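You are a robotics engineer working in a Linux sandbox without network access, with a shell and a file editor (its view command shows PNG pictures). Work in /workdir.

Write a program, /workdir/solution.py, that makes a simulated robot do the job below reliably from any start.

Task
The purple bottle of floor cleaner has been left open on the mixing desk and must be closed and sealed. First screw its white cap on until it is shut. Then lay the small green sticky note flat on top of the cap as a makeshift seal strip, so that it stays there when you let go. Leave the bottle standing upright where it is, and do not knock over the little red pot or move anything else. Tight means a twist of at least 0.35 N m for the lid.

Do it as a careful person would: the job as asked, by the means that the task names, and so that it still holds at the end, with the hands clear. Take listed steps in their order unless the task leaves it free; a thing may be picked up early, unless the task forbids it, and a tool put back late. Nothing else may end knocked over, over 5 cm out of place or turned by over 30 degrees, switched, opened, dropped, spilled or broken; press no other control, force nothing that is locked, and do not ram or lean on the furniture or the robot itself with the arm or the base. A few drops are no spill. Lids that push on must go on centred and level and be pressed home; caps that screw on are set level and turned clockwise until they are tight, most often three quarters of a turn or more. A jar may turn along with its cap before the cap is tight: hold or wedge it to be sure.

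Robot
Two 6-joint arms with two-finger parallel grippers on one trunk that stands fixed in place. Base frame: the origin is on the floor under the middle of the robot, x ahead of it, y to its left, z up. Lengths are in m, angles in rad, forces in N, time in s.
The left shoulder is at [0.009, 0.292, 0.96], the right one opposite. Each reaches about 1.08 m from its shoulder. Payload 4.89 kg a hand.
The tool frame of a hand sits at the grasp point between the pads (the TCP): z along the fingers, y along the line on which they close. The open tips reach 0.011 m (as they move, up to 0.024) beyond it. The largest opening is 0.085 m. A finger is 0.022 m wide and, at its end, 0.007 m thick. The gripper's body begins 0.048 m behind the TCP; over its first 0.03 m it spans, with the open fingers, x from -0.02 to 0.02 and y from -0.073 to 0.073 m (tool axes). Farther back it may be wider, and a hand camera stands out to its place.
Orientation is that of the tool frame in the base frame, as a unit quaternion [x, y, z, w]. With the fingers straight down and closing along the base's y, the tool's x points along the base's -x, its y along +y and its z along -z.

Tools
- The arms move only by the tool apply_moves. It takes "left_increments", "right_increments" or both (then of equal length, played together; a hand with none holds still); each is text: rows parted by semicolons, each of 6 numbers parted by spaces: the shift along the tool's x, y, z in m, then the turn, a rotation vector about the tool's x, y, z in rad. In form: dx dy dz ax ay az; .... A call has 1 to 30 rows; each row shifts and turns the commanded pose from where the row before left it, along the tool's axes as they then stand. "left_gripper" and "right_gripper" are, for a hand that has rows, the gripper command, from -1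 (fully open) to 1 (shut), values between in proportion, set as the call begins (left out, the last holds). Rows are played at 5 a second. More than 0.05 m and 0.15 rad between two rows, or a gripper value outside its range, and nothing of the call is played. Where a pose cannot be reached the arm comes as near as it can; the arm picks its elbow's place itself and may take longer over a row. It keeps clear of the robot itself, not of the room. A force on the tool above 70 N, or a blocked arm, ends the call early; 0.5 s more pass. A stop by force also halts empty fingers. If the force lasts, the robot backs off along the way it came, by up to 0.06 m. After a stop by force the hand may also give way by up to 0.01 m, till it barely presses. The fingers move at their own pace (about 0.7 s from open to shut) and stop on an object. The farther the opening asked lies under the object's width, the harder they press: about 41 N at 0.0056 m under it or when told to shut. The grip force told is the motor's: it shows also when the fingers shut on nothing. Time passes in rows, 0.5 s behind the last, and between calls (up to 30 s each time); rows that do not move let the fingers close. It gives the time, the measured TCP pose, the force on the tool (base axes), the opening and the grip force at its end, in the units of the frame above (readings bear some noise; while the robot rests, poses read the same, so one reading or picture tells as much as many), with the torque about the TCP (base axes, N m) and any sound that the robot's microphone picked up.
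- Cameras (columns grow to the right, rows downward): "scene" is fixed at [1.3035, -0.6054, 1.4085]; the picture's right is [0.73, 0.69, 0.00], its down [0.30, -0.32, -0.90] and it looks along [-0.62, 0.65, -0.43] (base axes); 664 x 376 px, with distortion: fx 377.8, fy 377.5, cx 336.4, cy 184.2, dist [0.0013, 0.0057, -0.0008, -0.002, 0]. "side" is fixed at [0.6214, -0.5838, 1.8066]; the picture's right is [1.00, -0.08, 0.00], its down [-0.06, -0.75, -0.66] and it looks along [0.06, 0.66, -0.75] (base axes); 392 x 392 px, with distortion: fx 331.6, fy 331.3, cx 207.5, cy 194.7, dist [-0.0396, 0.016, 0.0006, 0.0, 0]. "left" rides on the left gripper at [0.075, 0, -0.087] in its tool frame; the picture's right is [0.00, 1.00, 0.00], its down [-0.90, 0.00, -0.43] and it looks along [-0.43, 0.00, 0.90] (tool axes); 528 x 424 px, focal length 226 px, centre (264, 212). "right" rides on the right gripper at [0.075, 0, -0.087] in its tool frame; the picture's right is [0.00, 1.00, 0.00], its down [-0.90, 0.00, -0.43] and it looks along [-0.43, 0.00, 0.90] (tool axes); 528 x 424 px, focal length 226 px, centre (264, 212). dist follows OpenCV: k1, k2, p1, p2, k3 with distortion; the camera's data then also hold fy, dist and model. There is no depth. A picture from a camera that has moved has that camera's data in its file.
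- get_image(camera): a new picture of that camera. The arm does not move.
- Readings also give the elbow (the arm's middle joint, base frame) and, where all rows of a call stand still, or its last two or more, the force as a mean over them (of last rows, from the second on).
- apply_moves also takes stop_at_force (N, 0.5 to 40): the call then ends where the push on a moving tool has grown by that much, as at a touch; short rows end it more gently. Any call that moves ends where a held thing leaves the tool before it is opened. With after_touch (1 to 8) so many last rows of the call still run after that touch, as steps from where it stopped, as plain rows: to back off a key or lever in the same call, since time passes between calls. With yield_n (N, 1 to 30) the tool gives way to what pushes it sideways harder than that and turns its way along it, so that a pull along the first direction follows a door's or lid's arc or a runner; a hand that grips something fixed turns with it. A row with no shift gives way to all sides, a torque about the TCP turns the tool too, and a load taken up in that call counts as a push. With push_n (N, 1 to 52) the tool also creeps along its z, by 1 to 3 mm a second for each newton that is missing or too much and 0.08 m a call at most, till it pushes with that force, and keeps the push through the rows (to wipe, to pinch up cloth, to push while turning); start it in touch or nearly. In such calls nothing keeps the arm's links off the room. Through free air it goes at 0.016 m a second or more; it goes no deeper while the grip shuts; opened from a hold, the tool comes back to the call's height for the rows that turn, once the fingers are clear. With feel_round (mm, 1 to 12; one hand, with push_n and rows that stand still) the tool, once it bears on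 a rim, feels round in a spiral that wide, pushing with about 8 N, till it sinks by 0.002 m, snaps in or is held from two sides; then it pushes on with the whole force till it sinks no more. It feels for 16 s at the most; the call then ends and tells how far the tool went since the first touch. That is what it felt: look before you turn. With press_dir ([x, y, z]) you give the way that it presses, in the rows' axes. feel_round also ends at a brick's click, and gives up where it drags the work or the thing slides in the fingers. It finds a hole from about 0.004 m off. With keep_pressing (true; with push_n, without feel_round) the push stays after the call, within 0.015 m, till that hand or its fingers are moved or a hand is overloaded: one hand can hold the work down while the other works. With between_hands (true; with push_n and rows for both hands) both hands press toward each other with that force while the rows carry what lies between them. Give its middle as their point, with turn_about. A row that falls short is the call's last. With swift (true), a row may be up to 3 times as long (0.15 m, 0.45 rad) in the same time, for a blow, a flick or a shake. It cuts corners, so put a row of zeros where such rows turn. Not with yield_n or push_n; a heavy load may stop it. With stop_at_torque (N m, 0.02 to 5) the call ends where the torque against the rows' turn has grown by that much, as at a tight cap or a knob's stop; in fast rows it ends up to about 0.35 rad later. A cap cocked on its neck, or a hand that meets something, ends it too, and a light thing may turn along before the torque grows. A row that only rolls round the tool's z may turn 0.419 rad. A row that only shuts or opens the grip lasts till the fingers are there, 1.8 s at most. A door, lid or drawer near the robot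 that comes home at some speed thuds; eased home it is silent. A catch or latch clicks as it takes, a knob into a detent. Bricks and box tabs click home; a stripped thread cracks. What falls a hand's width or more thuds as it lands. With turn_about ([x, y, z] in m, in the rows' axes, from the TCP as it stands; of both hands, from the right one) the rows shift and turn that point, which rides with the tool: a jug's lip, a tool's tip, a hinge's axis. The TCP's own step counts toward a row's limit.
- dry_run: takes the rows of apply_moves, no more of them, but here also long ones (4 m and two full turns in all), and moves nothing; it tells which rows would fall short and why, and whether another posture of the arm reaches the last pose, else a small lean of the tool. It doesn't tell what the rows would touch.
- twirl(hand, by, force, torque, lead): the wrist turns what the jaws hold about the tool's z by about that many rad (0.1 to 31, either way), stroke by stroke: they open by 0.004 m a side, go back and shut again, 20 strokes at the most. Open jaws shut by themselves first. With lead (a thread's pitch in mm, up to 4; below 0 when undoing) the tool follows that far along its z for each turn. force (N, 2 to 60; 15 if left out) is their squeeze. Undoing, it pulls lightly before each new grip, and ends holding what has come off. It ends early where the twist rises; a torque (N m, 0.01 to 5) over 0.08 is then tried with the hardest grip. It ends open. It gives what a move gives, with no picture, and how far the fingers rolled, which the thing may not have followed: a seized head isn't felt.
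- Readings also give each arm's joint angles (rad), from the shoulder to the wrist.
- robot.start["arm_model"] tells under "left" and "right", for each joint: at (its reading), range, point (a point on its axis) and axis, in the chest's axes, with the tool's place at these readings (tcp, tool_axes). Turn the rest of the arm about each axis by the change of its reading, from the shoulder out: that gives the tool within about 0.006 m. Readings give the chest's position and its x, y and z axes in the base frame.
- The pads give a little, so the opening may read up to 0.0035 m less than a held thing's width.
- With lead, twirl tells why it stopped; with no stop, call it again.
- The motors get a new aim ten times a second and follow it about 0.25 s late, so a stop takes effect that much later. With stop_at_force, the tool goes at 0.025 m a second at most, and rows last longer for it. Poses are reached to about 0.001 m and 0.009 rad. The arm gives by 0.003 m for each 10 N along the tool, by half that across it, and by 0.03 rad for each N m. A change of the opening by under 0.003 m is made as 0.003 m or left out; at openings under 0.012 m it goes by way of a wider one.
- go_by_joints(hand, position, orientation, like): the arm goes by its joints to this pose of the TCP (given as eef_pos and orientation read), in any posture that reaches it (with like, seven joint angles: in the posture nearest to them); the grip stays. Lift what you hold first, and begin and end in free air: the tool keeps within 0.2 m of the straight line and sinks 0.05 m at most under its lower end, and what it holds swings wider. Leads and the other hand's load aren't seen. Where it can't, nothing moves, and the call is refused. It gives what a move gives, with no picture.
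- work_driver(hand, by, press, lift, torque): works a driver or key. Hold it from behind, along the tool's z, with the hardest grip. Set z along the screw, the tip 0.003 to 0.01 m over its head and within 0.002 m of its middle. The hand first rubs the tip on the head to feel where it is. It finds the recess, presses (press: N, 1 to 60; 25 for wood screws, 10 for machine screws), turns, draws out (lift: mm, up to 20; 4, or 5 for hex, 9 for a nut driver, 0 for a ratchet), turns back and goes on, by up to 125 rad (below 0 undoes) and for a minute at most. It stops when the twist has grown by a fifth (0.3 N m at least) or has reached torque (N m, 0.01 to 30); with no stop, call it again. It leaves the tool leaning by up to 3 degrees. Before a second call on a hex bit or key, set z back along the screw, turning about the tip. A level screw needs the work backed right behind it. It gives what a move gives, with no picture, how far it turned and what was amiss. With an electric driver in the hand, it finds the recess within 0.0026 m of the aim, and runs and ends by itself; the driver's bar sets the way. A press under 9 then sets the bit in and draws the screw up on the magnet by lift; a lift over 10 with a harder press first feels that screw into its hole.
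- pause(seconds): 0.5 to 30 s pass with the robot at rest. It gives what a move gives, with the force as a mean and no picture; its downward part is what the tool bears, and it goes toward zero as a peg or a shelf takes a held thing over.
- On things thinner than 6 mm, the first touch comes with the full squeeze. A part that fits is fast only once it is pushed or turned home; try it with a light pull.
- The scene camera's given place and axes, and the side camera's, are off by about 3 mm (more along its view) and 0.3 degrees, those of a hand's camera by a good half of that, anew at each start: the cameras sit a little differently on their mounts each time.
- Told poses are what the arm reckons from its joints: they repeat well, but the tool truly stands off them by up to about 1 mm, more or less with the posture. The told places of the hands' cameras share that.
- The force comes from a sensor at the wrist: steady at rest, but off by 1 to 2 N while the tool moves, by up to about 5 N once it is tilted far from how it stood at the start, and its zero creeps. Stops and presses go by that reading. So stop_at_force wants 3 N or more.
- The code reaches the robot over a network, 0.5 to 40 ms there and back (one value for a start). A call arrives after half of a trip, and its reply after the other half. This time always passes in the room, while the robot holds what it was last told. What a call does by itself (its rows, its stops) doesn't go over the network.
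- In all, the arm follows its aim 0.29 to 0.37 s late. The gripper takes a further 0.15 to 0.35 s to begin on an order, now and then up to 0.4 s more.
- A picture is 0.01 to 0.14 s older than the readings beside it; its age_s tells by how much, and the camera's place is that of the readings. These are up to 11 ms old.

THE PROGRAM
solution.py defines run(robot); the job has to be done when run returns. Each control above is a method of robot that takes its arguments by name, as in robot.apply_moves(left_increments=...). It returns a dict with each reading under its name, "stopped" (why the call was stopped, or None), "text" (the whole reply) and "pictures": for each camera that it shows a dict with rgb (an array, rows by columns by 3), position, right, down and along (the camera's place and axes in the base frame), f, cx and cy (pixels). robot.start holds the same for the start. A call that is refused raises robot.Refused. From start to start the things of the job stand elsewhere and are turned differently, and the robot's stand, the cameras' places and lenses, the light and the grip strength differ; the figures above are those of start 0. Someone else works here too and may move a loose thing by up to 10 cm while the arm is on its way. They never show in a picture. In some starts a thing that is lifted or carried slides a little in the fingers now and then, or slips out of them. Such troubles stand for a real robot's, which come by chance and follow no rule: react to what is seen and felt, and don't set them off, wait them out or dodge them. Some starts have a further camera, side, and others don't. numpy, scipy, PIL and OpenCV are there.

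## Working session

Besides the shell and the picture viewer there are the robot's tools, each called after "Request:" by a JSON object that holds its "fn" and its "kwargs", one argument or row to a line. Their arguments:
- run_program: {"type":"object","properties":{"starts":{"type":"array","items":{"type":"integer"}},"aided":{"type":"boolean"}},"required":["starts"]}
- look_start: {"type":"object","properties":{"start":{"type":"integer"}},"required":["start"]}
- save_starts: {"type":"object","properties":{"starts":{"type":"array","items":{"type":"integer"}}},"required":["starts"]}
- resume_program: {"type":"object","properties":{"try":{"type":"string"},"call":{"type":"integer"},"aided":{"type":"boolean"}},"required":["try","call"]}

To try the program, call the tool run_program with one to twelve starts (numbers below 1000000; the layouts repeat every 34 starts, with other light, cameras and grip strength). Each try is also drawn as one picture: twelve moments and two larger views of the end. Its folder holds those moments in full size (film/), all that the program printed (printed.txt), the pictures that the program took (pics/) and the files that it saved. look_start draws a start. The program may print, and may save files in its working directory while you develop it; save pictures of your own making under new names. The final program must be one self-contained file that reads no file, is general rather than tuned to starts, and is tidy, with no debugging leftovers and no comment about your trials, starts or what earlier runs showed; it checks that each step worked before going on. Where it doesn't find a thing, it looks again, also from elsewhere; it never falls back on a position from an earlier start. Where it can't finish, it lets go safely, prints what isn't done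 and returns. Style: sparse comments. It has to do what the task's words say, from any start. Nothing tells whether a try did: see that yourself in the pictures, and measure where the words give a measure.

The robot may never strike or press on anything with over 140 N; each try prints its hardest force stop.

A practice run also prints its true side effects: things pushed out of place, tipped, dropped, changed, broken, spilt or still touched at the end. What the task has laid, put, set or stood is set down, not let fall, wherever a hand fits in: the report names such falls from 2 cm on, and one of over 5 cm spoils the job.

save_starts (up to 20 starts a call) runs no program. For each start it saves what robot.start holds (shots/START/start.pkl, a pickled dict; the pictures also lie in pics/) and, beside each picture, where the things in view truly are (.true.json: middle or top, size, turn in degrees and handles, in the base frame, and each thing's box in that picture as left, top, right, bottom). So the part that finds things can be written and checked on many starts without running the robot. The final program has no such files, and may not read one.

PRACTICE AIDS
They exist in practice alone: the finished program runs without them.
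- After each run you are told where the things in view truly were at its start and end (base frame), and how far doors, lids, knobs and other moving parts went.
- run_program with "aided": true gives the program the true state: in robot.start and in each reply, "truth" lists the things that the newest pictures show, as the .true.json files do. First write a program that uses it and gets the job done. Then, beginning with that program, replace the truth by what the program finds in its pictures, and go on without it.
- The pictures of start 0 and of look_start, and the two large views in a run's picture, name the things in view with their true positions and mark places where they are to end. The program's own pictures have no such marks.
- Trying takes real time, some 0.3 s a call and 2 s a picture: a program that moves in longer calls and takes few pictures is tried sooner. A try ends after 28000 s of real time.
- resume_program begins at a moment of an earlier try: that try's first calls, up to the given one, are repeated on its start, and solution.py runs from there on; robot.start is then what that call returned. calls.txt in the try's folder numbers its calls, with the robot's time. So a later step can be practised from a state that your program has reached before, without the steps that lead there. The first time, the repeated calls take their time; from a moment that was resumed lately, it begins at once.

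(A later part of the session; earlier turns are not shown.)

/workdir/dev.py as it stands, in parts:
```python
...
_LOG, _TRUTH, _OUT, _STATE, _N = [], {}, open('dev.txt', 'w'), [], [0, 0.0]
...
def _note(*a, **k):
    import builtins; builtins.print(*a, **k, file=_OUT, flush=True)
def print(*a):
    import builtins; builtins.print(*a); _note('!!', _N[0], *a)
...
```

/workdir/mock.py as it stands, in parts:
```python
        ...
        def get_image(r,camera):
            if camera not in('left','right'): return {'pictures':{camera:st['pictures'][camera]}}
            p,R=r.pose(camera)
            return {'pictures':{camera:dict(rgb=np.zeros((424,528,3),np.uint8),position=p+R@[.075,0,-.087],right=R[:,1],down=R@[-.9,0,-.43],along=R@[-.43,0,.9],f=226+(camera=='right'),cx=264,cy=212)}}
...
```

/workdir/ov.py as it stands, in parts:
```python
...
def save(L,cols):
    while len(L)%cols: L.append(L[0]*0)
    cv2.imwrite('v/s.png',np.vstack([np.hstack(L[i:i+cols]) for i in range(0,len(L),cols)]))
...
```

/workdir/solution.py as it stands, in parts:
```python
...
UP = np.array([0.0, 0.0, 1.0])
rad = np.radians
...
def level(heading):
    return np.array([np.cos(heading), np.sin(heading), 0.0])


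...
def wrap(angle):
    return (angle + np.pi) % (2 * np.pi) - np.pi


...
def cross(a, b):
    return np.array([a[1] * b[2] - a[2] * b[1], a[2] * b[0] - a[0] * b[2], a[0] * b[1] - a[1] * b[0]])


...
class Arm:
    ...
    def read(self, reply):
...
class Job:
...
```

View /workdir/runs/058_start265/film.png

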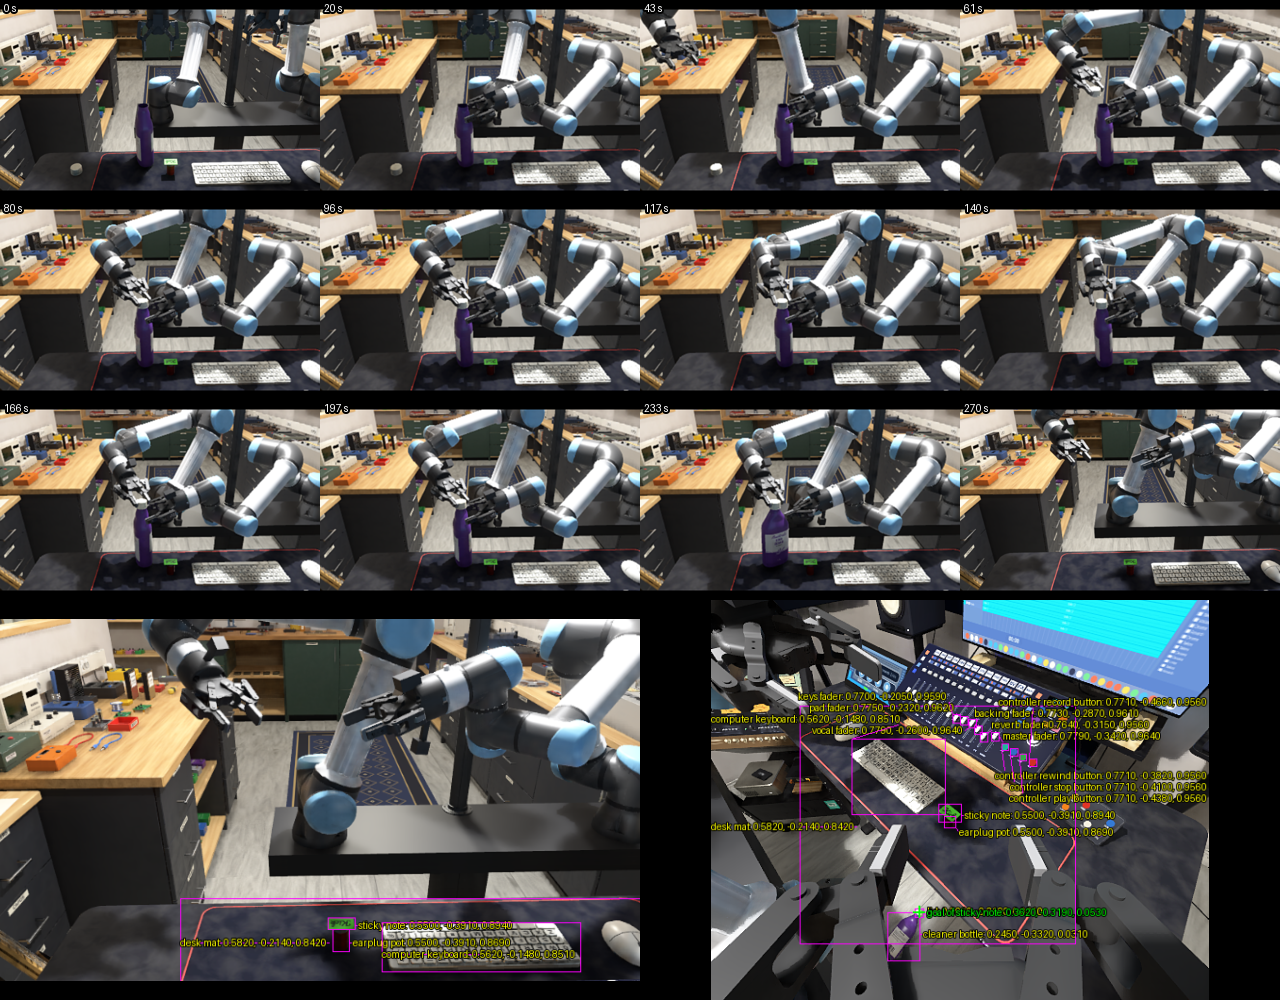

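```bash
cd /workdir; cat src/1_head.py; cat src/3_arm.py; cat dev.py; cat mk.sh; cat rs.sh
```

```text
"""Screws the cap onto the floor cleaner, then lays the sticky note on top of the cap.

The left hand steadies the bottle while the right one fetches the cap and screws it on.
Then one hand steadies the pot while the other peels the note off, and pins the note
on the cap while the other lets go.
"""
from collections import namedtuple
from contextlib import suppress
from itertools import groupby

import cv2
import numpy as np
from scipy.spatial.transform import Rotation

UP = np.array([0.0, 0.0, 1.0])
rad = np.radians

CAP_RADIUS, CAP_HEIGHT = 0.02, 0.024
NECK_RADIUS, BOTTLE_RADIUS, BOTTLE_HEIGHT = 0.017, 0.05, 0.233
NOTE_LENGTH, NOTE_WIDTH = 0.046, 0.03
OVERHANG = 0.0155  # from the fingertips that hold the note to its middle
POT_RADIUS, POT_HEIGHT = 0.0135, 0.05
FINGERTIP = 0.024
CEILING = 0.14  # height over the bottle's rim at which the hands travel
TIGHT, TIGHT_ENOUGH = 0.52, 0.43


class Setback(Exception):
    """A step did not work out."""


# Geometry

def unit(v):
    return np.asarray(v, float) / np.linalg.norm(v)


def level(heading):
    return np.array([np.cos(heading), np.sin(heading), 0.0])


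def bearing(v):
    return np.arctan2(v[1], v[0])


def wrap(angle):
    return (angle + np.pi) % (2 * np.pi) - np.pi


def nearest_way(axis, heading):
    """The one of an axis's two headings that is nearer to this heading."""
    return heading + wrap(2 * (axis - heading)) / 2


def cross(a, b):
    return np.array([a[1] * b[2] - a[2] * b[1], a[2] * b[0] - a[0] * b[2], a[0] * b[1] - a[1] * b[0]])


def turn(axis, angle):
    x, y, z = axis
    k = np.array([[0, -z, y], [z, 0, -x], [-y, x, 0]])
    return np.eye(3) + np.sin(angle) * k + (1 - np.cos(angle)) * k @ k


def angle_about(axis, a, b):
    return np.arctan2(axis @ cross(a, b), a @ b - (a @ axis) * (b @ axis))


def aim(heading, dip, roll=0.0):
    """Tool axes for fingers along heading, dip below level. Unrolled, the camera is on top."""
    z = level(heading) * np.cos(dip) - UP * np.sin(dip)
    y = level(heading - np.pi / 2)
    return np.column_stack([cross(y, z), y, z]) @ turn(UP, roll)


def rings(*sections, n=48):
    around = np.array([level(a) for a in np.arange(n) * 2 * np.pi / n])
    return np.vstack([around * radius + UP * height for radius, height in sections])


def grid(middle, span, step):
    axes = [m + np.arange(-round(s / step), round(s / step) + 1) * step for m, s in zip(middle, span)]
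    return np.stack(np.meshgrid(*axes), -1).reshape(-1, 3).astype(np.float32)


# Arms

class Chain:
    """Kinematics of one six-joint arm."""

    JOINTS = [0, 1, 3, 4, 5, 6]

    def __init__(self, start, side):
        model = start['arm_model'][side]
        chest, origin = np.array(start['chest axes']).T, np.array(start['chest position'])
        self.q0, self.limits = np.array(model['at'])[self.JOINTS], np.array(model['range'])[self.JOINTS]
        self.points = np.array(model['point'])[self.JOINTS] @ chest.T + origin
        self.axes = np.array([unit(chest @ a) for a in np.array(model['axis'])[self.JOINTS]])
        self.p0 = chest @ model['tcp'] + origin
        self.R0 = Rotation.from_matrix(chest @ np.array(model['tool_axes']).T).as_matrix()
        self.base, normal = self.points[0], self.axes[1]
        self.tool = (self.p0 - self.points[4]) @ self.R0[:, 2]
        wrist = self.p0 - self.tool * self.R0[:, 2]
        self.drop = (wrist - self.points[4]) @ self.axes[4]
        self.offset = (wrist - self.base) @ normal
        self.upper, self.fore = (v - (v @ normal) * normal for v in np.diff(self.points[1:4], axis=0))

    def pose(self, q):
        R, t = np.eye(3), np.zeros(3)
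        for axis, point, angle in zip(self.axes, self.points, q - self.q0):
            r = turn(axis, angle)
            R, t = R @ r, t + R @ (point - r @ point)
        return R @ self.p0 + t, R @ self.R0

    def solve(self, p, R, flipped, spare=0.001):
        """Joint angles for a pose, or None if it is not within reach with so much to spare."""
        axes, z, z0 = self.axes, R[:, 2], self.R0[:, 2]
        wrist = p - self.tool * z - self.base
        span = np.hypot(*wrist[:2])
        if span < abs(self.offset) + 0.05:
            return None
        normal = level(bearing(wrist) + np.arccos(self.offset / span))
        fifth = cross(normal, z)
        if np.linalg.norm(fifth) < 0.12 + 15 * spare:
            return None
        fifth = unit(fifth) * np.sign(cross(axes[1], z0) @ axes[4]) * (-1 if flipped else 1)
        d = np.zeros(6)
        d[0] = angle_about(axes[0], axes[1], normal)
        frame = turn(axes[0], d[0])
        target = frame.T @ (wrist - self.drop * fifth)
        target -= (target @ axes[1]) * axes[1]
        a, b, c = (np.linalg.norm(v) for v in (self.upper, self.fore, target))
        if not abs(a - b) < c < a + b - spare:
            return None
        d[2] = np.arccos((c * c - a * a - b * b) / (2 * a * b)) - angle_about(axes[1], self.upper, self.fore)
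        d[1] = angle_about(axes[1], self.upper + turn(axes[1], d[2]) @ self.fore, target)
        frame = frame @ turn(axes[1], d[1] + d[2])
        for i, before, after in ((3, axes[4], fifth), (4, z0, z), (5, self.R0[:, 0], R[:, 0])):
            d[i] = angle_about(axes[i], before, frame.T @ after)
            frame = frame @ turn(axes[i], d[i])
        middle = self.limits.mean(1)
        q = wrap(self.q0 + d - middle) + middle
        return q if np.all(np.abs(q - middle) < np.ptp(self.limits, axis=1) / 2 - 10 * spare) else None


class Grasp(namedtuple('Grasp', 'point ahead heading dip roll flipped', defaults=(0.0, False))):
    """A hand pose that has a point on its axis, so far ahead of the TCP."""

    # Spheres round the hand: x, y, z in tool axes and radius.
    HAND = np.array([[0, s * y, z, r] for s in (-1, 1) for y, z, r in
                     ((0.024, 0.01, 0.012), (0.032, -0.025, 0.016), (0.048, -0.065, 0.02))]
                    + [[x, 0, -0.11, 0.03] for x in (-0.06, 0.06)]
                    + [[0, 0, z, r] for z, r in ((-0.11, 0.045), (-0.17, 0.045), (-0.25, 0.065))])

    def pose(self, back=0.0, up=0.0):
        R = aim(self.heading, self.dip, self.roll)
        return self.point - self.ahead * R[:, 2] - back * level(self.heading) + up * UP, R

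    def clearance(self, axis, radius):
        """Room between the hand, on its way in, and an upright cylinder."""
        centres = np.array([p + self.HAND[:, :3] @ R.T for p, R in map(self.pose, (0, 0.04, 0.08, 0.12))])
        return np.min(np.linalg.norm((centres - axis)[..., :2], axis=2) - self.HAND[:, 3]) - radius


class Arm:
    def __init__(self, robot, side):
        self.robot, self.side, self.other = robot, side, None
        self.chain = Chain(robot.start, side)
        self.read(robot.start)
        self.home = self.goal = self.p, self.R

    def read(self, reply):
        def value(name):
            return np.array(reply[f'{self.side}_{name}'])

        self.p, self.R = value('eef_pos'), Rotation.from_quat(value('orientation')).as_matrix()
        self.force = value('mean force' if f'{self.side}_mean force' in reply else 'ft_force')
        self.load = np.r_[self.force, value('ft_torque')]
        self.gap, self.grip = float(value('finger_gap')), value('gripper_force')
        self.q = value('joint angles')[Chain.JOINTS]
        self.flipped = self.q[4] * self.chain.q0[4] < 0

    def update(self, reply):
        for arm in (self, self.other):
            arm.read(reply)
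            arm.goal = arm.p, arm.R

    def play(self, poses, gap=None, may_stop=False, **options):
        """Follows the poses; tells whether it got to the last one."""
        if gap is not None:
            options[f'{self.side}_gripper'] = float(np.clip(1 - gap / 0.0425, -1, 1))
        while poses:
            batch = [self.goal] + poses[:30]
            rows = [np.r_[R.T @ (p1 - p), Rotation.from_matrix(R.T @ R1).as_rotvec()]
                    for (p, R), (p1, R1) in zip(batch, batch[1:])]
            options[f'{self.side}_increments'] = '; '.join(' '.join(f'{v:.6f}' for v in row) for row in rows)
            reply = self.robot.apply_moves(**options)
            self.update(reply)
            trouble = reply['stopped']
            if any('out of reach' in key for key in reply) and np.linalg.norm(self.p - batch[-1][0]) > 0.004:
                trouble = trouble or 'fell short of its place'
            if trouble and f'({self.other.side} hand): the held thing left' in trouble:
                poses = poses[np.argmin([np.abs(p - self.p).sum() + np.abs(R - self.R).sum() for p, R in batch[1:]]):]
                continue
            if trouble and not may_stop:
                raise Setback(f'the {self.side} hand {trouble}')
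            if trouble:
                return False
            if 'push_n' not in options:
                self.goal = batch[-1]
            poses = poses[30:]
        return True

    def line(self, p, R=None, step=0.04, rest=0, **options):
        p0, R0 = self.goal
        spin = Rotation.from_matrix(R0.T @ (R0 if R is None else R)).as_rotvec()
        n = int(np.ceil(max(1, np.linalg.norm(p - p0) / step, np.linalg.norm(spin) / 0.12)))
        poses = [(p0 + (p - p0) * t, R0 @ Rotation.from_rotvec(spin * t).as_matrix()) for t in np.arange(1, n + 1) / n]
        return self.play(poses + poses[-1:] * rest, **options)

    def shift(self, by, **options):
        return self.line(self.goal[0] + by, **options)

    def wait(self, rows=2, **options):
        return self.play([self.goal] * rows, **options)

    def jaws(self, gap):
        self.wait(1, gap=gap, may_stop=True)

    def press(self, newtons, rows, **options):
        self.wait(rows, push_n=newtons, press_dir=(-self.goal[1][2]).tolist(), may_stop=True, **options)

    def travel(self, p, R, flipped=False, **options):
        """Goes through free air, joint by joint."""
        q = self.chain.solve(p, R, flipped)
        if q is None:
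            raise Setback(f'the {self.side} hand cannot reach its place')
        if flipped != self.flipped:
            self.update(self.robot.go_by_joints(hand=self.side, position=p.tolist(), like=np.insert(q, 2, 0).tolist(),
                                                orientation=Rotation.from_matrix(R).as_quat().tolist()))
        else:
            n = int(np.abs(q - self.q).sum() / 0.015) + 2
            poses = [self.goal]
            for pose in map(self.chain.pose, np.linspace(self.q, q, n)):
                p0, R0 = poses[-1]
                if np.linalg.norm(pose[0] - p0) > 0.03 or Rotation.from_matrix(R0.T @ pose[1]).magnitude() > 0.1:
                    poses.append(pose)
            self.play(poses[1:])
        self.line(p, R, **options)

    def reaches(self, grasp, *standoffs):
        """Whether the grasp and these standoffs from it lie within one sweep of the wrist."""
        joints = [self.chain.solve(*grasp.pose(*s), grasp.flipped, 0.006) for s in ((0, 0),) + standoffs]
        return all(q is not None for q in joints) and np.ptp(joints, axis=0).max() < 2

    def first_reached(self, poses):
        joints = (self.chain.solve(*pose, self.flipped, 0.006) for pose in poses)
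        return next((pose for pose, q in zip(poses, joints) if q is not None and np.abs(q - self.q).max() < 2), poses[-1])

    def look(self):
        return View(self.robot.get_image(camera=self.side)['pictures'][self.side])

    def look_from(self, p, R, **options):
        self.line(p, R, rest=2, **options)
        self.goal = self.p, self.R
        return self.look()




# ---- development hooks
import pickle, time
np.set_printoptions(precision=1, suppress=True, linewidth=200)
_LOG, _TRUTH, _OUT, _STATE, _N = [], {}, open('dev.txt', 'w'), [], [0, 0.0]
_NAMES = {'cap': ('lid', 0), 'lying': ('lid', -0.008), 'bottle': ('cleaner bottle', 0.109), 'note': ('sticky note', 0)}
def _note(*a, **k):
    import builtins; builtins.print(*a, **k, file=_OUT, flush=True)
def print(*a):
    import builtins; builtins.print(*a); _note('!!', _N[0], *a)
class _Proxy:
    def __init__(s, robot):
        s._r = robot; s.start = robot.start; s.Refused = robot.Refused; s._keep(robot.start)
    def _keep(s, r):
        for t in r.get('truth') or []: _TRUTH[t['name']] = t
        _N[1] = r.get('time_s', _N[1]); return r
    def __getattr__(s, k):
        f = getattr(s._r, k)
        def g(**kw):
            _N[0] += 1; r = s._keep(f(**kw))
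            if r.get('stopped'): _note('      stop', _N[0], r['stopped'][:90])
            if r.get('heard'): _note('      heard', _N[0], r['heard'])
            return r
        return g
def _true(thing):
    n, dz = _NAMES[thing.name]; t = _TRUTH.get(n)
    return t and (np.array(t['centre']) + UP * dz, t['yaw'], t['tilt'])
_vi = View.__init__
def _vinit(s, p): _vi(s, p); s.pic = p
View.__init__ = _vinit
_measure, _spot = measure, spot
def measure(views, thing, guess, *a):
    pose, share = _measure(views, thing, guess, *a); t = _true(thing)
    if len(_N) > 2: return pose, share
    if thing is LYING_CAP: thing = thing._replace(name='lying'); _note(f'      lying q{share:.2f} yaw {np.degrees(pose[3]):.0f}', end='')
    u = level(bearing(views[-1].axes[2])); M = np.array([u, cross(UP, u), UP]); b = _TRUTH.get('cleaner bottle')
    _note(f'   {len(_LOG)} c{_N[0]} {thing.name}{len(views)} q{share:.2f}', (f'err {M @ (pose[:3] - t[0]) * 1000} tilt {t[2]}' + (f' yaw {np.degrees(wrap(2 * (pose[3] - rad(t[1])))) / 2:.0f}' if thing.name == 'note' else f' y{t[1]:.0f} b{b and b["yaw"]}')) if t else (pose[:3] * 1000).round(1))
    _LOG.append(('measure', [v.pic for v in views], thing.name, np.array(guess), a, t, pose, share)); return pose, share
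def spot(views, shapes, places):
    _N.append(1); p = _spot(views, shapes, places); _N.pop(); thing = shapes[0]; t = _true(thing)
    _note(f'   {len(_LOG)} c{_N[0]} spot {thing.name}{len(views)}', None if p is None else (p - t[0]) * 1000 if t else p * 1000)
    _LOG.append(('spot', [v.pic for v in views], thing.name, places.mean(0), None, t, p)); return p
def _wrap(name):
    f = getattr(Job, name)
    def g(j, *a):
        _note(f'> {name} c{_N[0]} t{_N[1]:.0f}', 'Lgap %.1f Rgap %.1f' % (j.left.gap * 1000, j.right.gap * 1000), 'FL', j.left.force, 'FR', j.right.force)
        _STATE.append((name, _N[0], {k: (tuple(v) if isinstance(v, Grasp) else v) for k, v in vars(j).items() if k not in ('robot', 'left', 'right', 'carrier', 'helper') and not callable(v)}))
        return f(j, *a)
    setattr(Job, name, g)
for _k in ('hold_bottle put_cap_on find_cap lay_cap_over tip_cap pinch_note seat_cap screw_cap clamp_bottle leave_cap release_bottle find_note steady_pot peel_note lay_note pin_note').split(): _wrap(_k)
def _resume(robot, folder, step):
    st = pickle.load(open(f'/workdir/runs/{folder}/state.pkl', 'rb')); now = robot.pause(seconds=0.5)
    robot.start = st['start']; j = Job(robot); j.left.update(now)
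    for k, v in [e for e in st['steps'] if e[:2] == step][0][2].items(): setattr(j, k, Grasp(*v) if isinstance(v, tuple) else v)
    j.carrier, j.helper = (j.left, j.right)[::j.sense]
    return j
_run = run
def run(robot):
    try: _run(_Proxy(robot))
    finally:
        pickle.dump(_LOG, open('log.pkl', 'wb')); pickle.dump({'start': dict(robot.start), 'steps': _STATE}, open('state.pkl', 'wb'))
_pn = Job.pinch_note
def _pinch(j):
    _pn(j); t = _true(NOTE)
    _note('      fixed', j.carrier.side, 'apart %.0f' % np.degrees(j.steady.heading - j.pinch.heading), t and (j.note[:3] - t[0]) * 1000)
Job.pinch_note = _pinch
#!/bin/sh
cd /workdir; cat src/[1-4]_*.py > solution.py; [ "$1" = dev ] && cat dev.py >> solution.py; python -m py_compile solution.py
#!/bin/sh
# usage: rs.sh folder step call 'python code using j'
cd /workdir; ./mk.sh dev
cat >> solution.py <<X

def _run(robot):
    j = _resume(robot, '$1', ('$2', $3)); _N[0] += $3
    L, A = j.left, j.right
    def show(tag, cam='scene'):
        robot.get_image(camera=cam); _note('##', tag, [(n, t['centre'], t['yaw'], t['tilt']) for n, t in _TRUTH.items() if n in ('lid', 'sticky note', 'earplug pot')], 'gaps %.1f %.1f' % (L.gap * 1000, A.gap * 1000), L.force, A.force)
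    def after(obj, name, cam='scene'):
        f = getattr(obj, name)
        def g(*a, **k): r = f(*a, **k); show(name, cam); return r
        setattr(obj, name, g)
    try:
        exec("""$4""", {**globals(), **locals()})
    except Setback as e: print('Setback', e)
X
```

```bash
cd /workdir; python -c "
from PIL import Image
d='runs/058_start265/'
fs=['pics/147_right.png','pics/161_right.png','pics/172_right.png','pics/184_right.png','pics/197_right.png','film/10_233s.png']
W=Image.new('RGB',(528*3,424*2))
for i,f in enumerate(fs):
    im=Image.open(d+f).convert('RGB'); 
    if 'film' in f: print(im.size); im=im.crop((im.width//2-200,40,im.width//2+150,im.height)).resize((528,424))
    W.paste(im,(528*(i%3),424*(i//3)))
W.save('v/k.png')"
```

```text
(640, 400)
```

View /workdir/v/k.png

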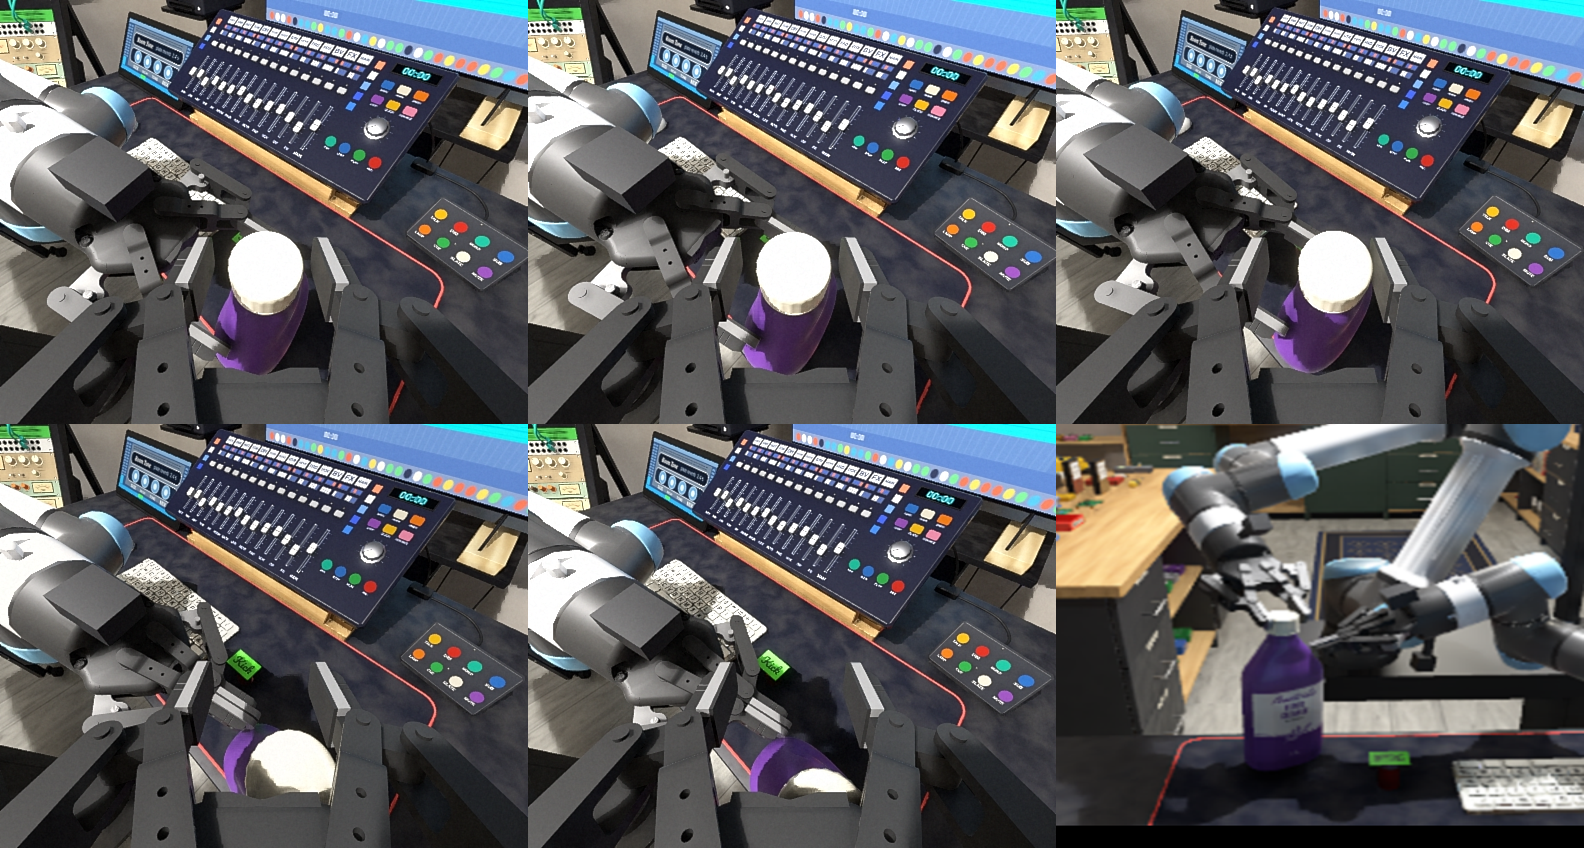

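```bash
cd /workdir; cat > twistlog.py <<'X'
import re,sys
s=open('solution.py').read()
s,n=re.subn(r"(twist - 0\.05\))\n", r"\1; _tw(self, twist)\n", s)
assert n==1
s+='''
Job.move_note = lambda j: None
def _tw(j, twist, tag=''):
    if j.turned < rad(190) and not tag: return
    j.robot.get_image(camera='right'); b = _TRUTH.get('cleaner bottle'); L = j.left
    u = level(j.hold.heading); M = np.array([u, cross(UP, u), UP])
    lid = _TRUTH.get('lid')
    _note(f"  {tag} c{_N[0]} {np.degrees(j.turned):.0f}: {twist:.2f} gap {L.gap*1000:.1f} g{L.grip:.0f} FL", M @ L.force, 'FR', M @ j.right.force,
          b and f"yaw {np.degrees(wrap(2*(rad(b['yaw'])-j.hold.heading)))/2:.0f} tilt {b['tilt']}", lid and M @ (np.array(lid['centre']) - L.p) * 1000)
'''
open('solution.py','w').write(s)
X
./mk.sh dev; python twistlog.py
```

```text
(no output)
```

Request:
{"fn": "run_program", "kwargs": {
  "starts": [265],
  "aided": true
}}

```text
start 265: the program ran to its end; ended at 250 s after 179 calls; force stops 0; side effects: none; picture: runs/059_start265/film.png
truly, at the start (base frame, m): cleaner bottle middle [0.472, -0.484, 0.968], turned -168.0 degrees; sticky note middle [0.55, -0.39, 0.894], turned -90.0 degrees; lid middle [0.53, -0.73, 0.853], turned -90.0 degrees; earplug pot middle [0.55, -0.39, 0.869], turned -90.0 degrees
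truly, at the end (base frame, m): cleaner bottle middle [0.473, -0.49, 0.968], turned -170.0 degrees; sticky note middle [0.55, -0.391, 0.894], turned -90.0 degrees; lid middle [0.473, -0.49, 1.084], turned 5.0 degrees; earplug pot middle [0.55, -0.391, 0.869], turned -90.0 degrees; reverb fader middle [0.764, -0.315, 0.956], slid to 0.0251 (shut 0.0, open 0.085); controller rewind button middle [0.77, -0.382, 0.956], slid to -0.0 (shut 0.0, open 0.003); master fader middle [0.779, -0.342, 0.965], slid to 0.0421 (shut 0.0, open 0.085); controller stop button middle [0.77, -0.41, 0.956], slid to -0.0 (shut 0.0, open 0.003); desk mat middle [0.582, -0.214, 0.842], turned -90.0 degrees; backing fader middle [0.773, -0.287, 0.961], slid to 0.0353 (shut 0.0, open 0.085); controller play button middle [0.77, -0.438, 0.956], slid to -0.0 (shut 0.0, open 0.003); controller record button middle [0.77, -0.466, 0.956], slid to -0.0 (shut 0.0, open 0.003); vocal fader middle [0.779, -0.26, 0.965], slid to 0.0421 (shut 0.0, open 0.085); computer keyboard middle [0.562, -0.148, 0.851], turned -90.0 degrees; pad fader middle [0.775, -0.232, 0.962], slid to 0.0378 (shut 0.0, open 0.085); desk up button middle [0.414, -0.66, 0.797], slid to -0.0 (shut 0.0, open 0.003)
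truly, parts that move: reverb fader slides from 0 (shut) to 85 (open) mm: 25.5 at the start, 25.1 to 25.5 on the way, 25.1 at the end; backing fader slides from 0 (shut) to 85 (open) mm: 35.7 at the start, 35.3 to 35.7 on the way, 35.3 at the end; master fader slides from 0 (shut) to 85 (open) mm: 42.5 at the start, 42.1 to 42.5 on the way, 42.1 at the end; controller rewind button slides from 0 (shut) to 3 (open) mm: -0 at the start, -0 to -0 on the way, -0 at the end; controller stop button slides from 0 (shut) to 3 (open) mm: -0 at the start, -0 to -0 on the way, -0 at the end; controller play button slides from 0 (shut) to 3 (open) mm: -0 at the start, -0 to -0 on the way, -0 at the end; controller record button slides from 0 (shut) to 3 (open) mm: -0 at the start, -0 to -0 on the way, -0 at the end; vocal fader slides from 0 (shut) to 85 (open) mm: 42.5 at the start, 42.1 to 42.5 on the way, 42.1 at the end
The cap is tight and the note lies on it.
```

```bash
cd /workdir; cut -c1-190 runs/059_start265/dev.txt
```

```text
   0 c3 spot bottle5 [-22.   4. -17.]
   1 c3 spot note5 [ 2. -2. -0.]
   2 c3 spot cap5 [ 2. -0.  1.]
> hold_bottle c3 t5 Lgap 85.2 Rgap 85.2 FL [-3.  -0.5  0.1] FR [-0.1  0.2 -0.1]
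   3 c7 bottle1 q0.79 err [-14.4  -0.2  -0.4] tilt 0 y-168 b-168.0
   4 c9 bottle2 q0.79 err [-6.2  0.  -3.2] tilt 0 y-168 b-168.0
      stop 12 stopped in row 1 (left hand): the held thing left the tool; the commanded pose is now the 
      stop 15 stopped in row 4 (left hand): the held thing left the tool; the commanded pose is now the 
> put_cap_on c15 t25 Lgap 75.7 Rgap 85.2 FL [-6.1  0.7  5.8] FR [-0.2  0.2 -0. ]
      stop 16 stopped in row 8 (left hand): the held thing left the tool; the commanded pose is now the 
      stop 17 stopped in row 2 (left hand): the held thing left the tool; the commanded pose is now the 
      stop 18 stopped in row 4 (left hand): the held thing left the tool; the commanded pose is now the 
   5 c22 bottle1 q0.83 err [ 3.3 -0.3 -0.8] tilt 0 y-167 b-167.0
   6 c24 bottle2 q0.84 err [-0.5 -0.2  2. ] tilt 0 y-167 b-167.0
> find_cap c26 t41 Lgap 70.5 Rgap 65.3 FL [-6.   0.9  3.5] FR [ 0.6  2.2 -2.4]
   7 c30 cap1 q0.99 err [-1.   1.   2.6] tilt 0 y-90 b-167.0
      lying q0.84 yaw 44   8 c30 lying1 q0.84 err [-6.   0.9 -0.3] tilt 0 y-90 b-167.0
   9 c32 cap2 q0.98 err [-0.6  1.   2.1] tilt 0 y-90 b-167.0
      lying q0.59 yaw 44   10 c32 lying2 q0.59 err [-4.7  0.9 -1.3] tilt 0 y-90 b-167.0
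   11 c39 cap1 q0.66 err [-1.   1.1  2.2] tilt 2 y-89 b-167.0
> seat_cap c39 t64 Lgap 69.9 Rgap 39.3 FL [-6.   0.8  3.7] FR [ 1.1  2.5 -1.9]
      stop 41 stopped in row 3 (right hand): the force on the tool changed by as much as was asked; the 
      stop 42 stopped in row 3 (right hand): it sank and bears again, or is held from two sides; the com
   12 c44 cap1 q0.97 err [0.3 0.8 1.7] tilt 0 y-89 b-167.0
> screw_cap c44 t74 Lgap 72.0 Rgap 54.9 FL [-5.5 -0.7 -0.6] FR [ 0.7  2.  -1.6]
   13 c49 cap1 q0.97 err [-0.1  0.9  1.9] tilt 0 y-89 b-167.0
   14 c59 cap1 q0.95 err [0.1 0.8 1.5] tilt 0 y-117 b-167.0
   15 c69 cap1 q0.98 err [0.2 0.6 1.3] tilt 0 y-144 b-168.0
   16 c79 cap1 q0.96 err [-0.4  1.2  0.8] tilt 0 y-172 b-168.0
   17 c89 cap1 q0.95 err [-0.6  1.2  1.5] tilt 0 y160 b-168.0
   18 c100 cap1 q0.98 err [-0.4  1.2  1.1] tilt 0 y132 b-168.0
   19 c110 cap1 q0.95 err [-0.5  0.7  1. ] tilt 0 y104 b-169.0
   c116 196: 0.10 gap 72.0 g0 FL [-1.2 -5.6  0. ] FR [-3.5 -0.2  3.2] yaw 86 tilt 0 [15.6  0.2 38.8]
   20 c121 cap1 q0.96 err [-0.5  0.6  1.6] tilt 0 y77 b-169.0
   c125 206: 0.06 gap 72.0 g0 FL [-0.9 -5.9 -0.2] FR [-2.7  1.1  4.5] yaw 86 tilt 0 [15.6  0.2 38.9]
   c127 216: 0.07 gap 72.0 g0 FL [-0.9 -6.  -0.2] FR [-3.4 -0.1  4.3] yaw 86 tilt 0 [15.9  1.1 38.8]
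> clamp_bottle c127 t187 Lgap 72.0 Rgap 39.3 FL [-6.  -0.8 -0.2] FR [-1.   3.2  4.3]
   c131 224: 0.02 gap 60.5 g25 FL [-7.5 -2.1 19.5] FR [ 2.3 -5.   6.9] yaw 86 tilt 0 [19.8 -0.2 31.3]
   21 c136 cap1 q0.96 err [-0.2  0.3  1.2] tilt 0 y49 b-169.0
   c140 234: 0.12 gap 60.1 g25 FL [-5.2 -4.4 19.2] FR [0.2 2.7 3. ] yaw 86 tilt 0 [19.6  0.2 30.9]
   c142 244: 0.10 gap 60.1 g24 FL [-4.3 -4.5 19.5] FR [-0.6  1.6  2. ] yaw 86 tilt 0 [19.4  0.1 30.9]
   c144 252: 0.22 gap 60.1 g24 FL [-4.2 -4.6 19.4] FR [-0.8  1.5  2.5] yaw 86 tilt 0 [19.5  0.1 30.9]
   22 c149 cap1 q1.00 err [-0.   0.8  0.8] tilt 0 y22 b-169.0
   c153 256: 0.24 gap 60.1 g24 FL [-3.3 -5.  19.6] FR [-1.   2.4  7.8] yaw 86 tilt 0 [20.  -0.  30.9]
   c155 260: 0.32 gap 60.1 g25 FL [-3.7 -4.9 19.6] FR [-0.5  1.8  6.3] yaw 85 tilt 0 [20.2 -0.2 30.9]
   c157 264: 0.46 gap 60.1 g24 FL [-4.3 -4.7 19.7] FR [0.6 1.7 7.1] yaw 85 tilt 0 [20.4 -0.2 30.9]
   c159 268: 0.56 gap 60.1 g24 FL [-4.2 -4.5 19.8] FR [ 0.4 -0.   6. ] yaw 85 tilt 0 [20.3 -0.3 29.9]
   23 c164 cap1 q0.97 err [-0.5  0.3  0.8] tilt 0 y7 b-170.0
   c168 272: 0.46 gap 59.5 g24 FL [-4.  -4.4 20.2] FR [0.2 2.1 4.2] yaw 85 tilt 0 [20.2  0.  29.8]
   c170 276: 0.41 gap 59.5 g23 FL [-4.6 -4.6 20.2] FR [1.3 3.4 2.5] yaw 85 tilt 0 [20.4  0.2 29.8]
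   c172 280: 0.53 gap 59.5 g23 FL [-4.9 -5.4 20.4] FR [1.3 2.6 3.5] yaw 84 tilt 0 [20.5  0.2 29.8]
> leave_cap c172 t240 Lgap 59.5 Rgap 38.7 FL [-6.5  3.2 20.4] FR [ 2.9 -0.6  3.5]
> release_bottle c175 t245 Lgap 59.5 Rgap 60.1 FL [-5.7  1.9 20.3] FR [ 0.7  2.4 -3.1]
!! 179 The cap is tight and the note lies on it.
```

```bash
cd /workdir; for f in runs/0[3-5]*/dev.txt; do awk -v f=$f '/^> hold_bottle/{h=1} h&&/bottle2.*err/{print f, $0; exit}' $f; done | cut -c1-110 | tail -50; grep -n "NECK" src/2_vision.py; sed -n '/^def measure/,/^def recog/p' src/2_vision.py
```

```text
runs/031_start1/dev.txt    4 c12 bottle2 q0.70 err [-2.6 -0.7 -2.4] tilt 0 y61 b61.0
runs/031_start11/dev.txt    4 c12 bottle2 q0.74 err [-2.1 -1.6 -0.5] tilt 0 y-71 b-71.0
runs/031_start14/dev.txt    4 c12 bottle2 q0.71 err [-0.4  1.7  1.5] tilt 0 y-56 b-56.0
runs/031_start15/dev.txt    4 c12 bottle2 q0.56 err [-0.1  0.4  1.4] tilt 0 y-142 b-142.0
runs/031_start2/dev.txt    4 c12 bottle2 q0.77 err [-1.5  1.4  0.5] tilt 0 y40 b40.0
runs/031_start27/dev.txt    6 c24 bottle2 q0.83 err [2.6 2.3 0.5] tilt 0 y-168 b-168.0
runs/031_start3/dev.txt    4 c12 bottle2 q0.64 err [-0.4  1.  -2.5] tilt 0 y-143 b-143.0
runs/031_start5/dev.txt    4 c12 bottle2 q0.66 err [-2.3  0.5  0.5] tilt 0 y-115 b-115.0
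runs/031_start7/dev.txt    4 c12 bottle2 q0.74 err [1.7 0.9 1.9] tilt 0 y-146 b-146.0
runs/031_start8/dev.txt    4 c12 bottle2 q0.61 err [1.5 1.9 4. ] tilt 0 y32 b32.0
runs/031_start9/dev.txt    4 c12 bottle2 q0.69 err [ 0.6 -0.1  2.5] tilt 0 y70 b70.0
runs/035_start36/dev.txt    4 c12 bottle2 q0.75 err [1.7 1.5 1.6] tilt 0 y40 b40.0
runs/035_start40/dev.txt    4 c12 bottle2 q0.76 err [-2.2 -1.5  0.6] tilt 0 y127 b127.0
runs/035_start44/dev.txt    4 c12 bottle2 q0.59 err [-3.5  1.4  0.4] tilt 0 y-58 b-58.0
runs/035_start45/dev.txt    4 c12 bottle2 q0.83 err [-0.2 -1.5  0.1] tilt 0 y-71 b-71.0
runs/035_start46/dev.txt    4 c12 bottle2 q0.80 err [-5.9 -2.6 -0.3] tilt 0 y-68 b-68.0
runs/035_start47/dev.txt    4 c12 bottle2 q0.60 err [-1.1 -0.3 -0.7] tilt 0 y52 b52.0
runs/035_start49/dev.txt    4 c12 bottle2 q0.68 err [-0.4  2.7  1.8] tilt 0 y-142 b-142.0
runs/035_start50/dev.txt    4 c12 bottle2 q0.71 err [-4.1 -1.5 -0.5] tilt 0 y22 b22.0
runs/035_start51/dev.txt    4 c12 bottle2 q0.79 err [-0.9  1.2  0.2] tilt 0 y-34 b-34.0
runs/035_start52/dev.txt    4 c12 bottle2 q0.76 err [3.  1.5 0.1] tilt 0 y156 b156.0
runs/035_start61/dev.txt    5 c15 bottle2 q0.73 err [-2.9  0.4 -0.7] tilt 0 y-168 b-168.0
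runs/035_start66/dev.txt    4 c12 bottle2 q0.85 err [1.4 1.7 1.9] tilt 0 y-5 b-5.0
runs/037_start129/dev.txt    5 c12 bottle2 q0.84 err [-1.4  0.5  1.8] tilt 0 y-168 b-168.0
runs/037_start63/dev.txt    4 c12 bottle2 q0.89 err [-0.1  1.4  0. ] tilt 0 y93 b93.0
runs/037_start64/dev.txt    4 c12 bottle2 q0.87 err [-2.6 -1.2  1.3] tilt 0 y22 b22.0
runs/037_start65/dev.txt    4 c12 bottle2 q0.84 err [-3.2  1.6 -1.4] tilt 0 y-149 b-149.0
runs/037_start67/dev.txt    4 c12 bottle2 q0.60 err [ 0.2 -1.9  2.5] tilt 0 y-124 b-124.0
runs/038_start41/dev.txt    4 c12 bottle2 q0.71 err [1.8 0.1 1.9] tilt 0 y-146 b-146.0
runs/038_start42/dev.txt    4 c12 bottle2 q0.77 err [-0.9  0.2  2.5] tilt 0 y32 b32.0
runs/038_start50/dev.txt    4 c12 bottle2 q0.72 err [-3.9 -1.8 -0.6] tilt 0 y22 b22.0
runs/038_start63/dev.txt    4 c12 bottle2 q0.88 err [0.  1.4 0.1] tilt 0 y93 b93.0
runs/038_start64/dev.txt    4 c12 bottle2 q0.89 err [-2.6 -0.8  1.2] tilt 0 y22 b22.0
runs/038_start65/dev.txt    4 c12 bottle2 q0.72 err [-3.8  1.6 -1.4] tilt 0 y-149 b-149.0
runs/039_start41/dev.txt    4 c12 bottle2 q0.74 err [1.8 0.2 1.9] tilt 0 y-146 b-146.0
runs/039_start42/dev.txt    4 c12 bottle2 q0.61 err [-1.1  0.1  2.5] tilt 0 y32 b32.0
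runs/039_start50/dev.txt    4 c12 bottle2 q0.72 err [-4.5 -1.4 -0.4] tilt 0 y22 b22.0
runs/039_start63/dev.txt    4 c12 bottle2 q0.89 err [0.2 1.4 0. ] tilt 0 y93 b93.0
runs/039_start64/dev.txt    4 c12 bottle2 q0.86 err [-2.1 -1.1  1.2] tilt 0 y22 b22.0
runs/039_start65/dev.txt    4 c12 bottle2 q0.76 err [-3.2  1.5 -1.4] tilt 0 y-149 b-149.0
runs/040_start101/dev.txt    4 c12 bottle2 q0.69 err [-0.   0.4  0.2] tilt 0 y-124 b-124.0
runs/040_start163/dev.txt    4 c9 bottle2 q0.91 err [ 0.7 -0.7  2.3] tilt 0 y-168 b-168.0
runs/040_start70/dev.txt    4 c12 bottle2 q0.71 err [ 3.3 -0.9  0.5] tilt 0 y40 b40.0
runs/040_start74/dev.txt    4 c12 bottle2 q0.79 err [ 2.4 -2.4  1.4] tilt 0 y127 b127.0
runs/040_start76/dev.txt    4 c12 bottle2 q0.63 err [-2.6 -0.5  1.3] tilt 0 y32 b32.0
runs/040_start99/dev.txt    4 c12 bottle2 q0.62 err [-2.1 -0.8  1.8] tilt 0 y-149 b-149.0
runs/056_start206/dev.txt    4 c12 bottle2 q0.78 err [-1.8 -1.9 -0. ] tilt 0 y40 b40.0
runs/056_start207/dev.txt    4 c12 bottle2 q0.52 err [ 4.9 -1.7  3.1] tilt 0 y-143 b-143.0
runs/056_start232/dev.txt    4 c12 bottle2 q0.61 err [-2.5  0.1  1.1] tilt 0 y-45 b-45.0
runs/059_start265/dev.txt    4 c9 bottle2 q0.79 err [-6.2  0.  -3.2] tilt 0 y-168 b-168.0
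26:NECK = Thing('bottle', purple, purple, rings((NECK_RADIUS, -0.012), (NECK_RADIUS, 0.0)),
99:        if thing is NECK and self.at[2] > pose[2] + 0.02:
101:            arc = NECK_RADIUS * np.array([level(a) for a in near])
157:            share = 1 if shapes[0] is NECK else recognise([view], shapes, place, 0.01, 0.003)[2]
def measure(views, thing, guess, span, height_sd):
    """Fits the outline near a guess; gives x, y, z, yaw and the share of the outline that lies on edges."""
    guess = np.r_[guess[:3], 0.0]
    shifts = grid(np.zeros(3), (span, span, 2 * height_sd), 0.002)
    for view in views:
        shifts = shifts[view.around(guess[:3] + shifts, thing.core[::2], thing.tone).mean(1) > 0.2]
        if not len(shifts):
            return guess, 0.0
    poses = [guess + [0, 0, 0, yaw] for yaw in thing.yaws]
    scores = np.array([np.mean([view.support(thing, pose, shifts) for view in views], axis=0) for pose in poses])
    scores -= 0.02 * ((shifts / [span / 2, span / 2, height_sd]) ** 2).sum(1)
    i, j = np.unravel_index(np.argmax(scores), scores.shape)
    pose = poses[i] + np.r_[shifts[j], 0]
    stiffness = np.diag(1 / np.array([0.02, 0.02, height_sd, 0.5]) ** 2)
    for reach in (4, 3, 3, 2.5, 2.5):
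        lhs, rhs = stiffness.copy(), stiffness[2] * (guess[2] - pose[2])
        shares = []
        for view in views:
            points, normals = view.outline(thing, pose)
            pixels = view.project(posed(points, pose))
            offsets, strength = view.snap(thing, pixels, normals, reach)
            slopes = np.column_stack([((view.project(posed(points, pose + d)) - pixels) * normals).sum(1) / 1e-4
                                      for d in np.eye(4) * 1e-4])
            clear = np.clip(strength / 0.12, 0, 1)
            weights = clear / (1 + (3 * offsets / reach) ** 2) / 8
            lhs += slopes.T @ (slopes * weights[:, None])
            rhs += slopes.T @ (offsets * weights)
            shares.append(np.mean(clear * (np.abs(offsets) < 1.2)) * view.shows(thing, pose))
        pose += np.linalg.solve(lhs, rhs)
    return pose, min(shares)


def recognise(views, shapes, guess, span, height_sd):
```

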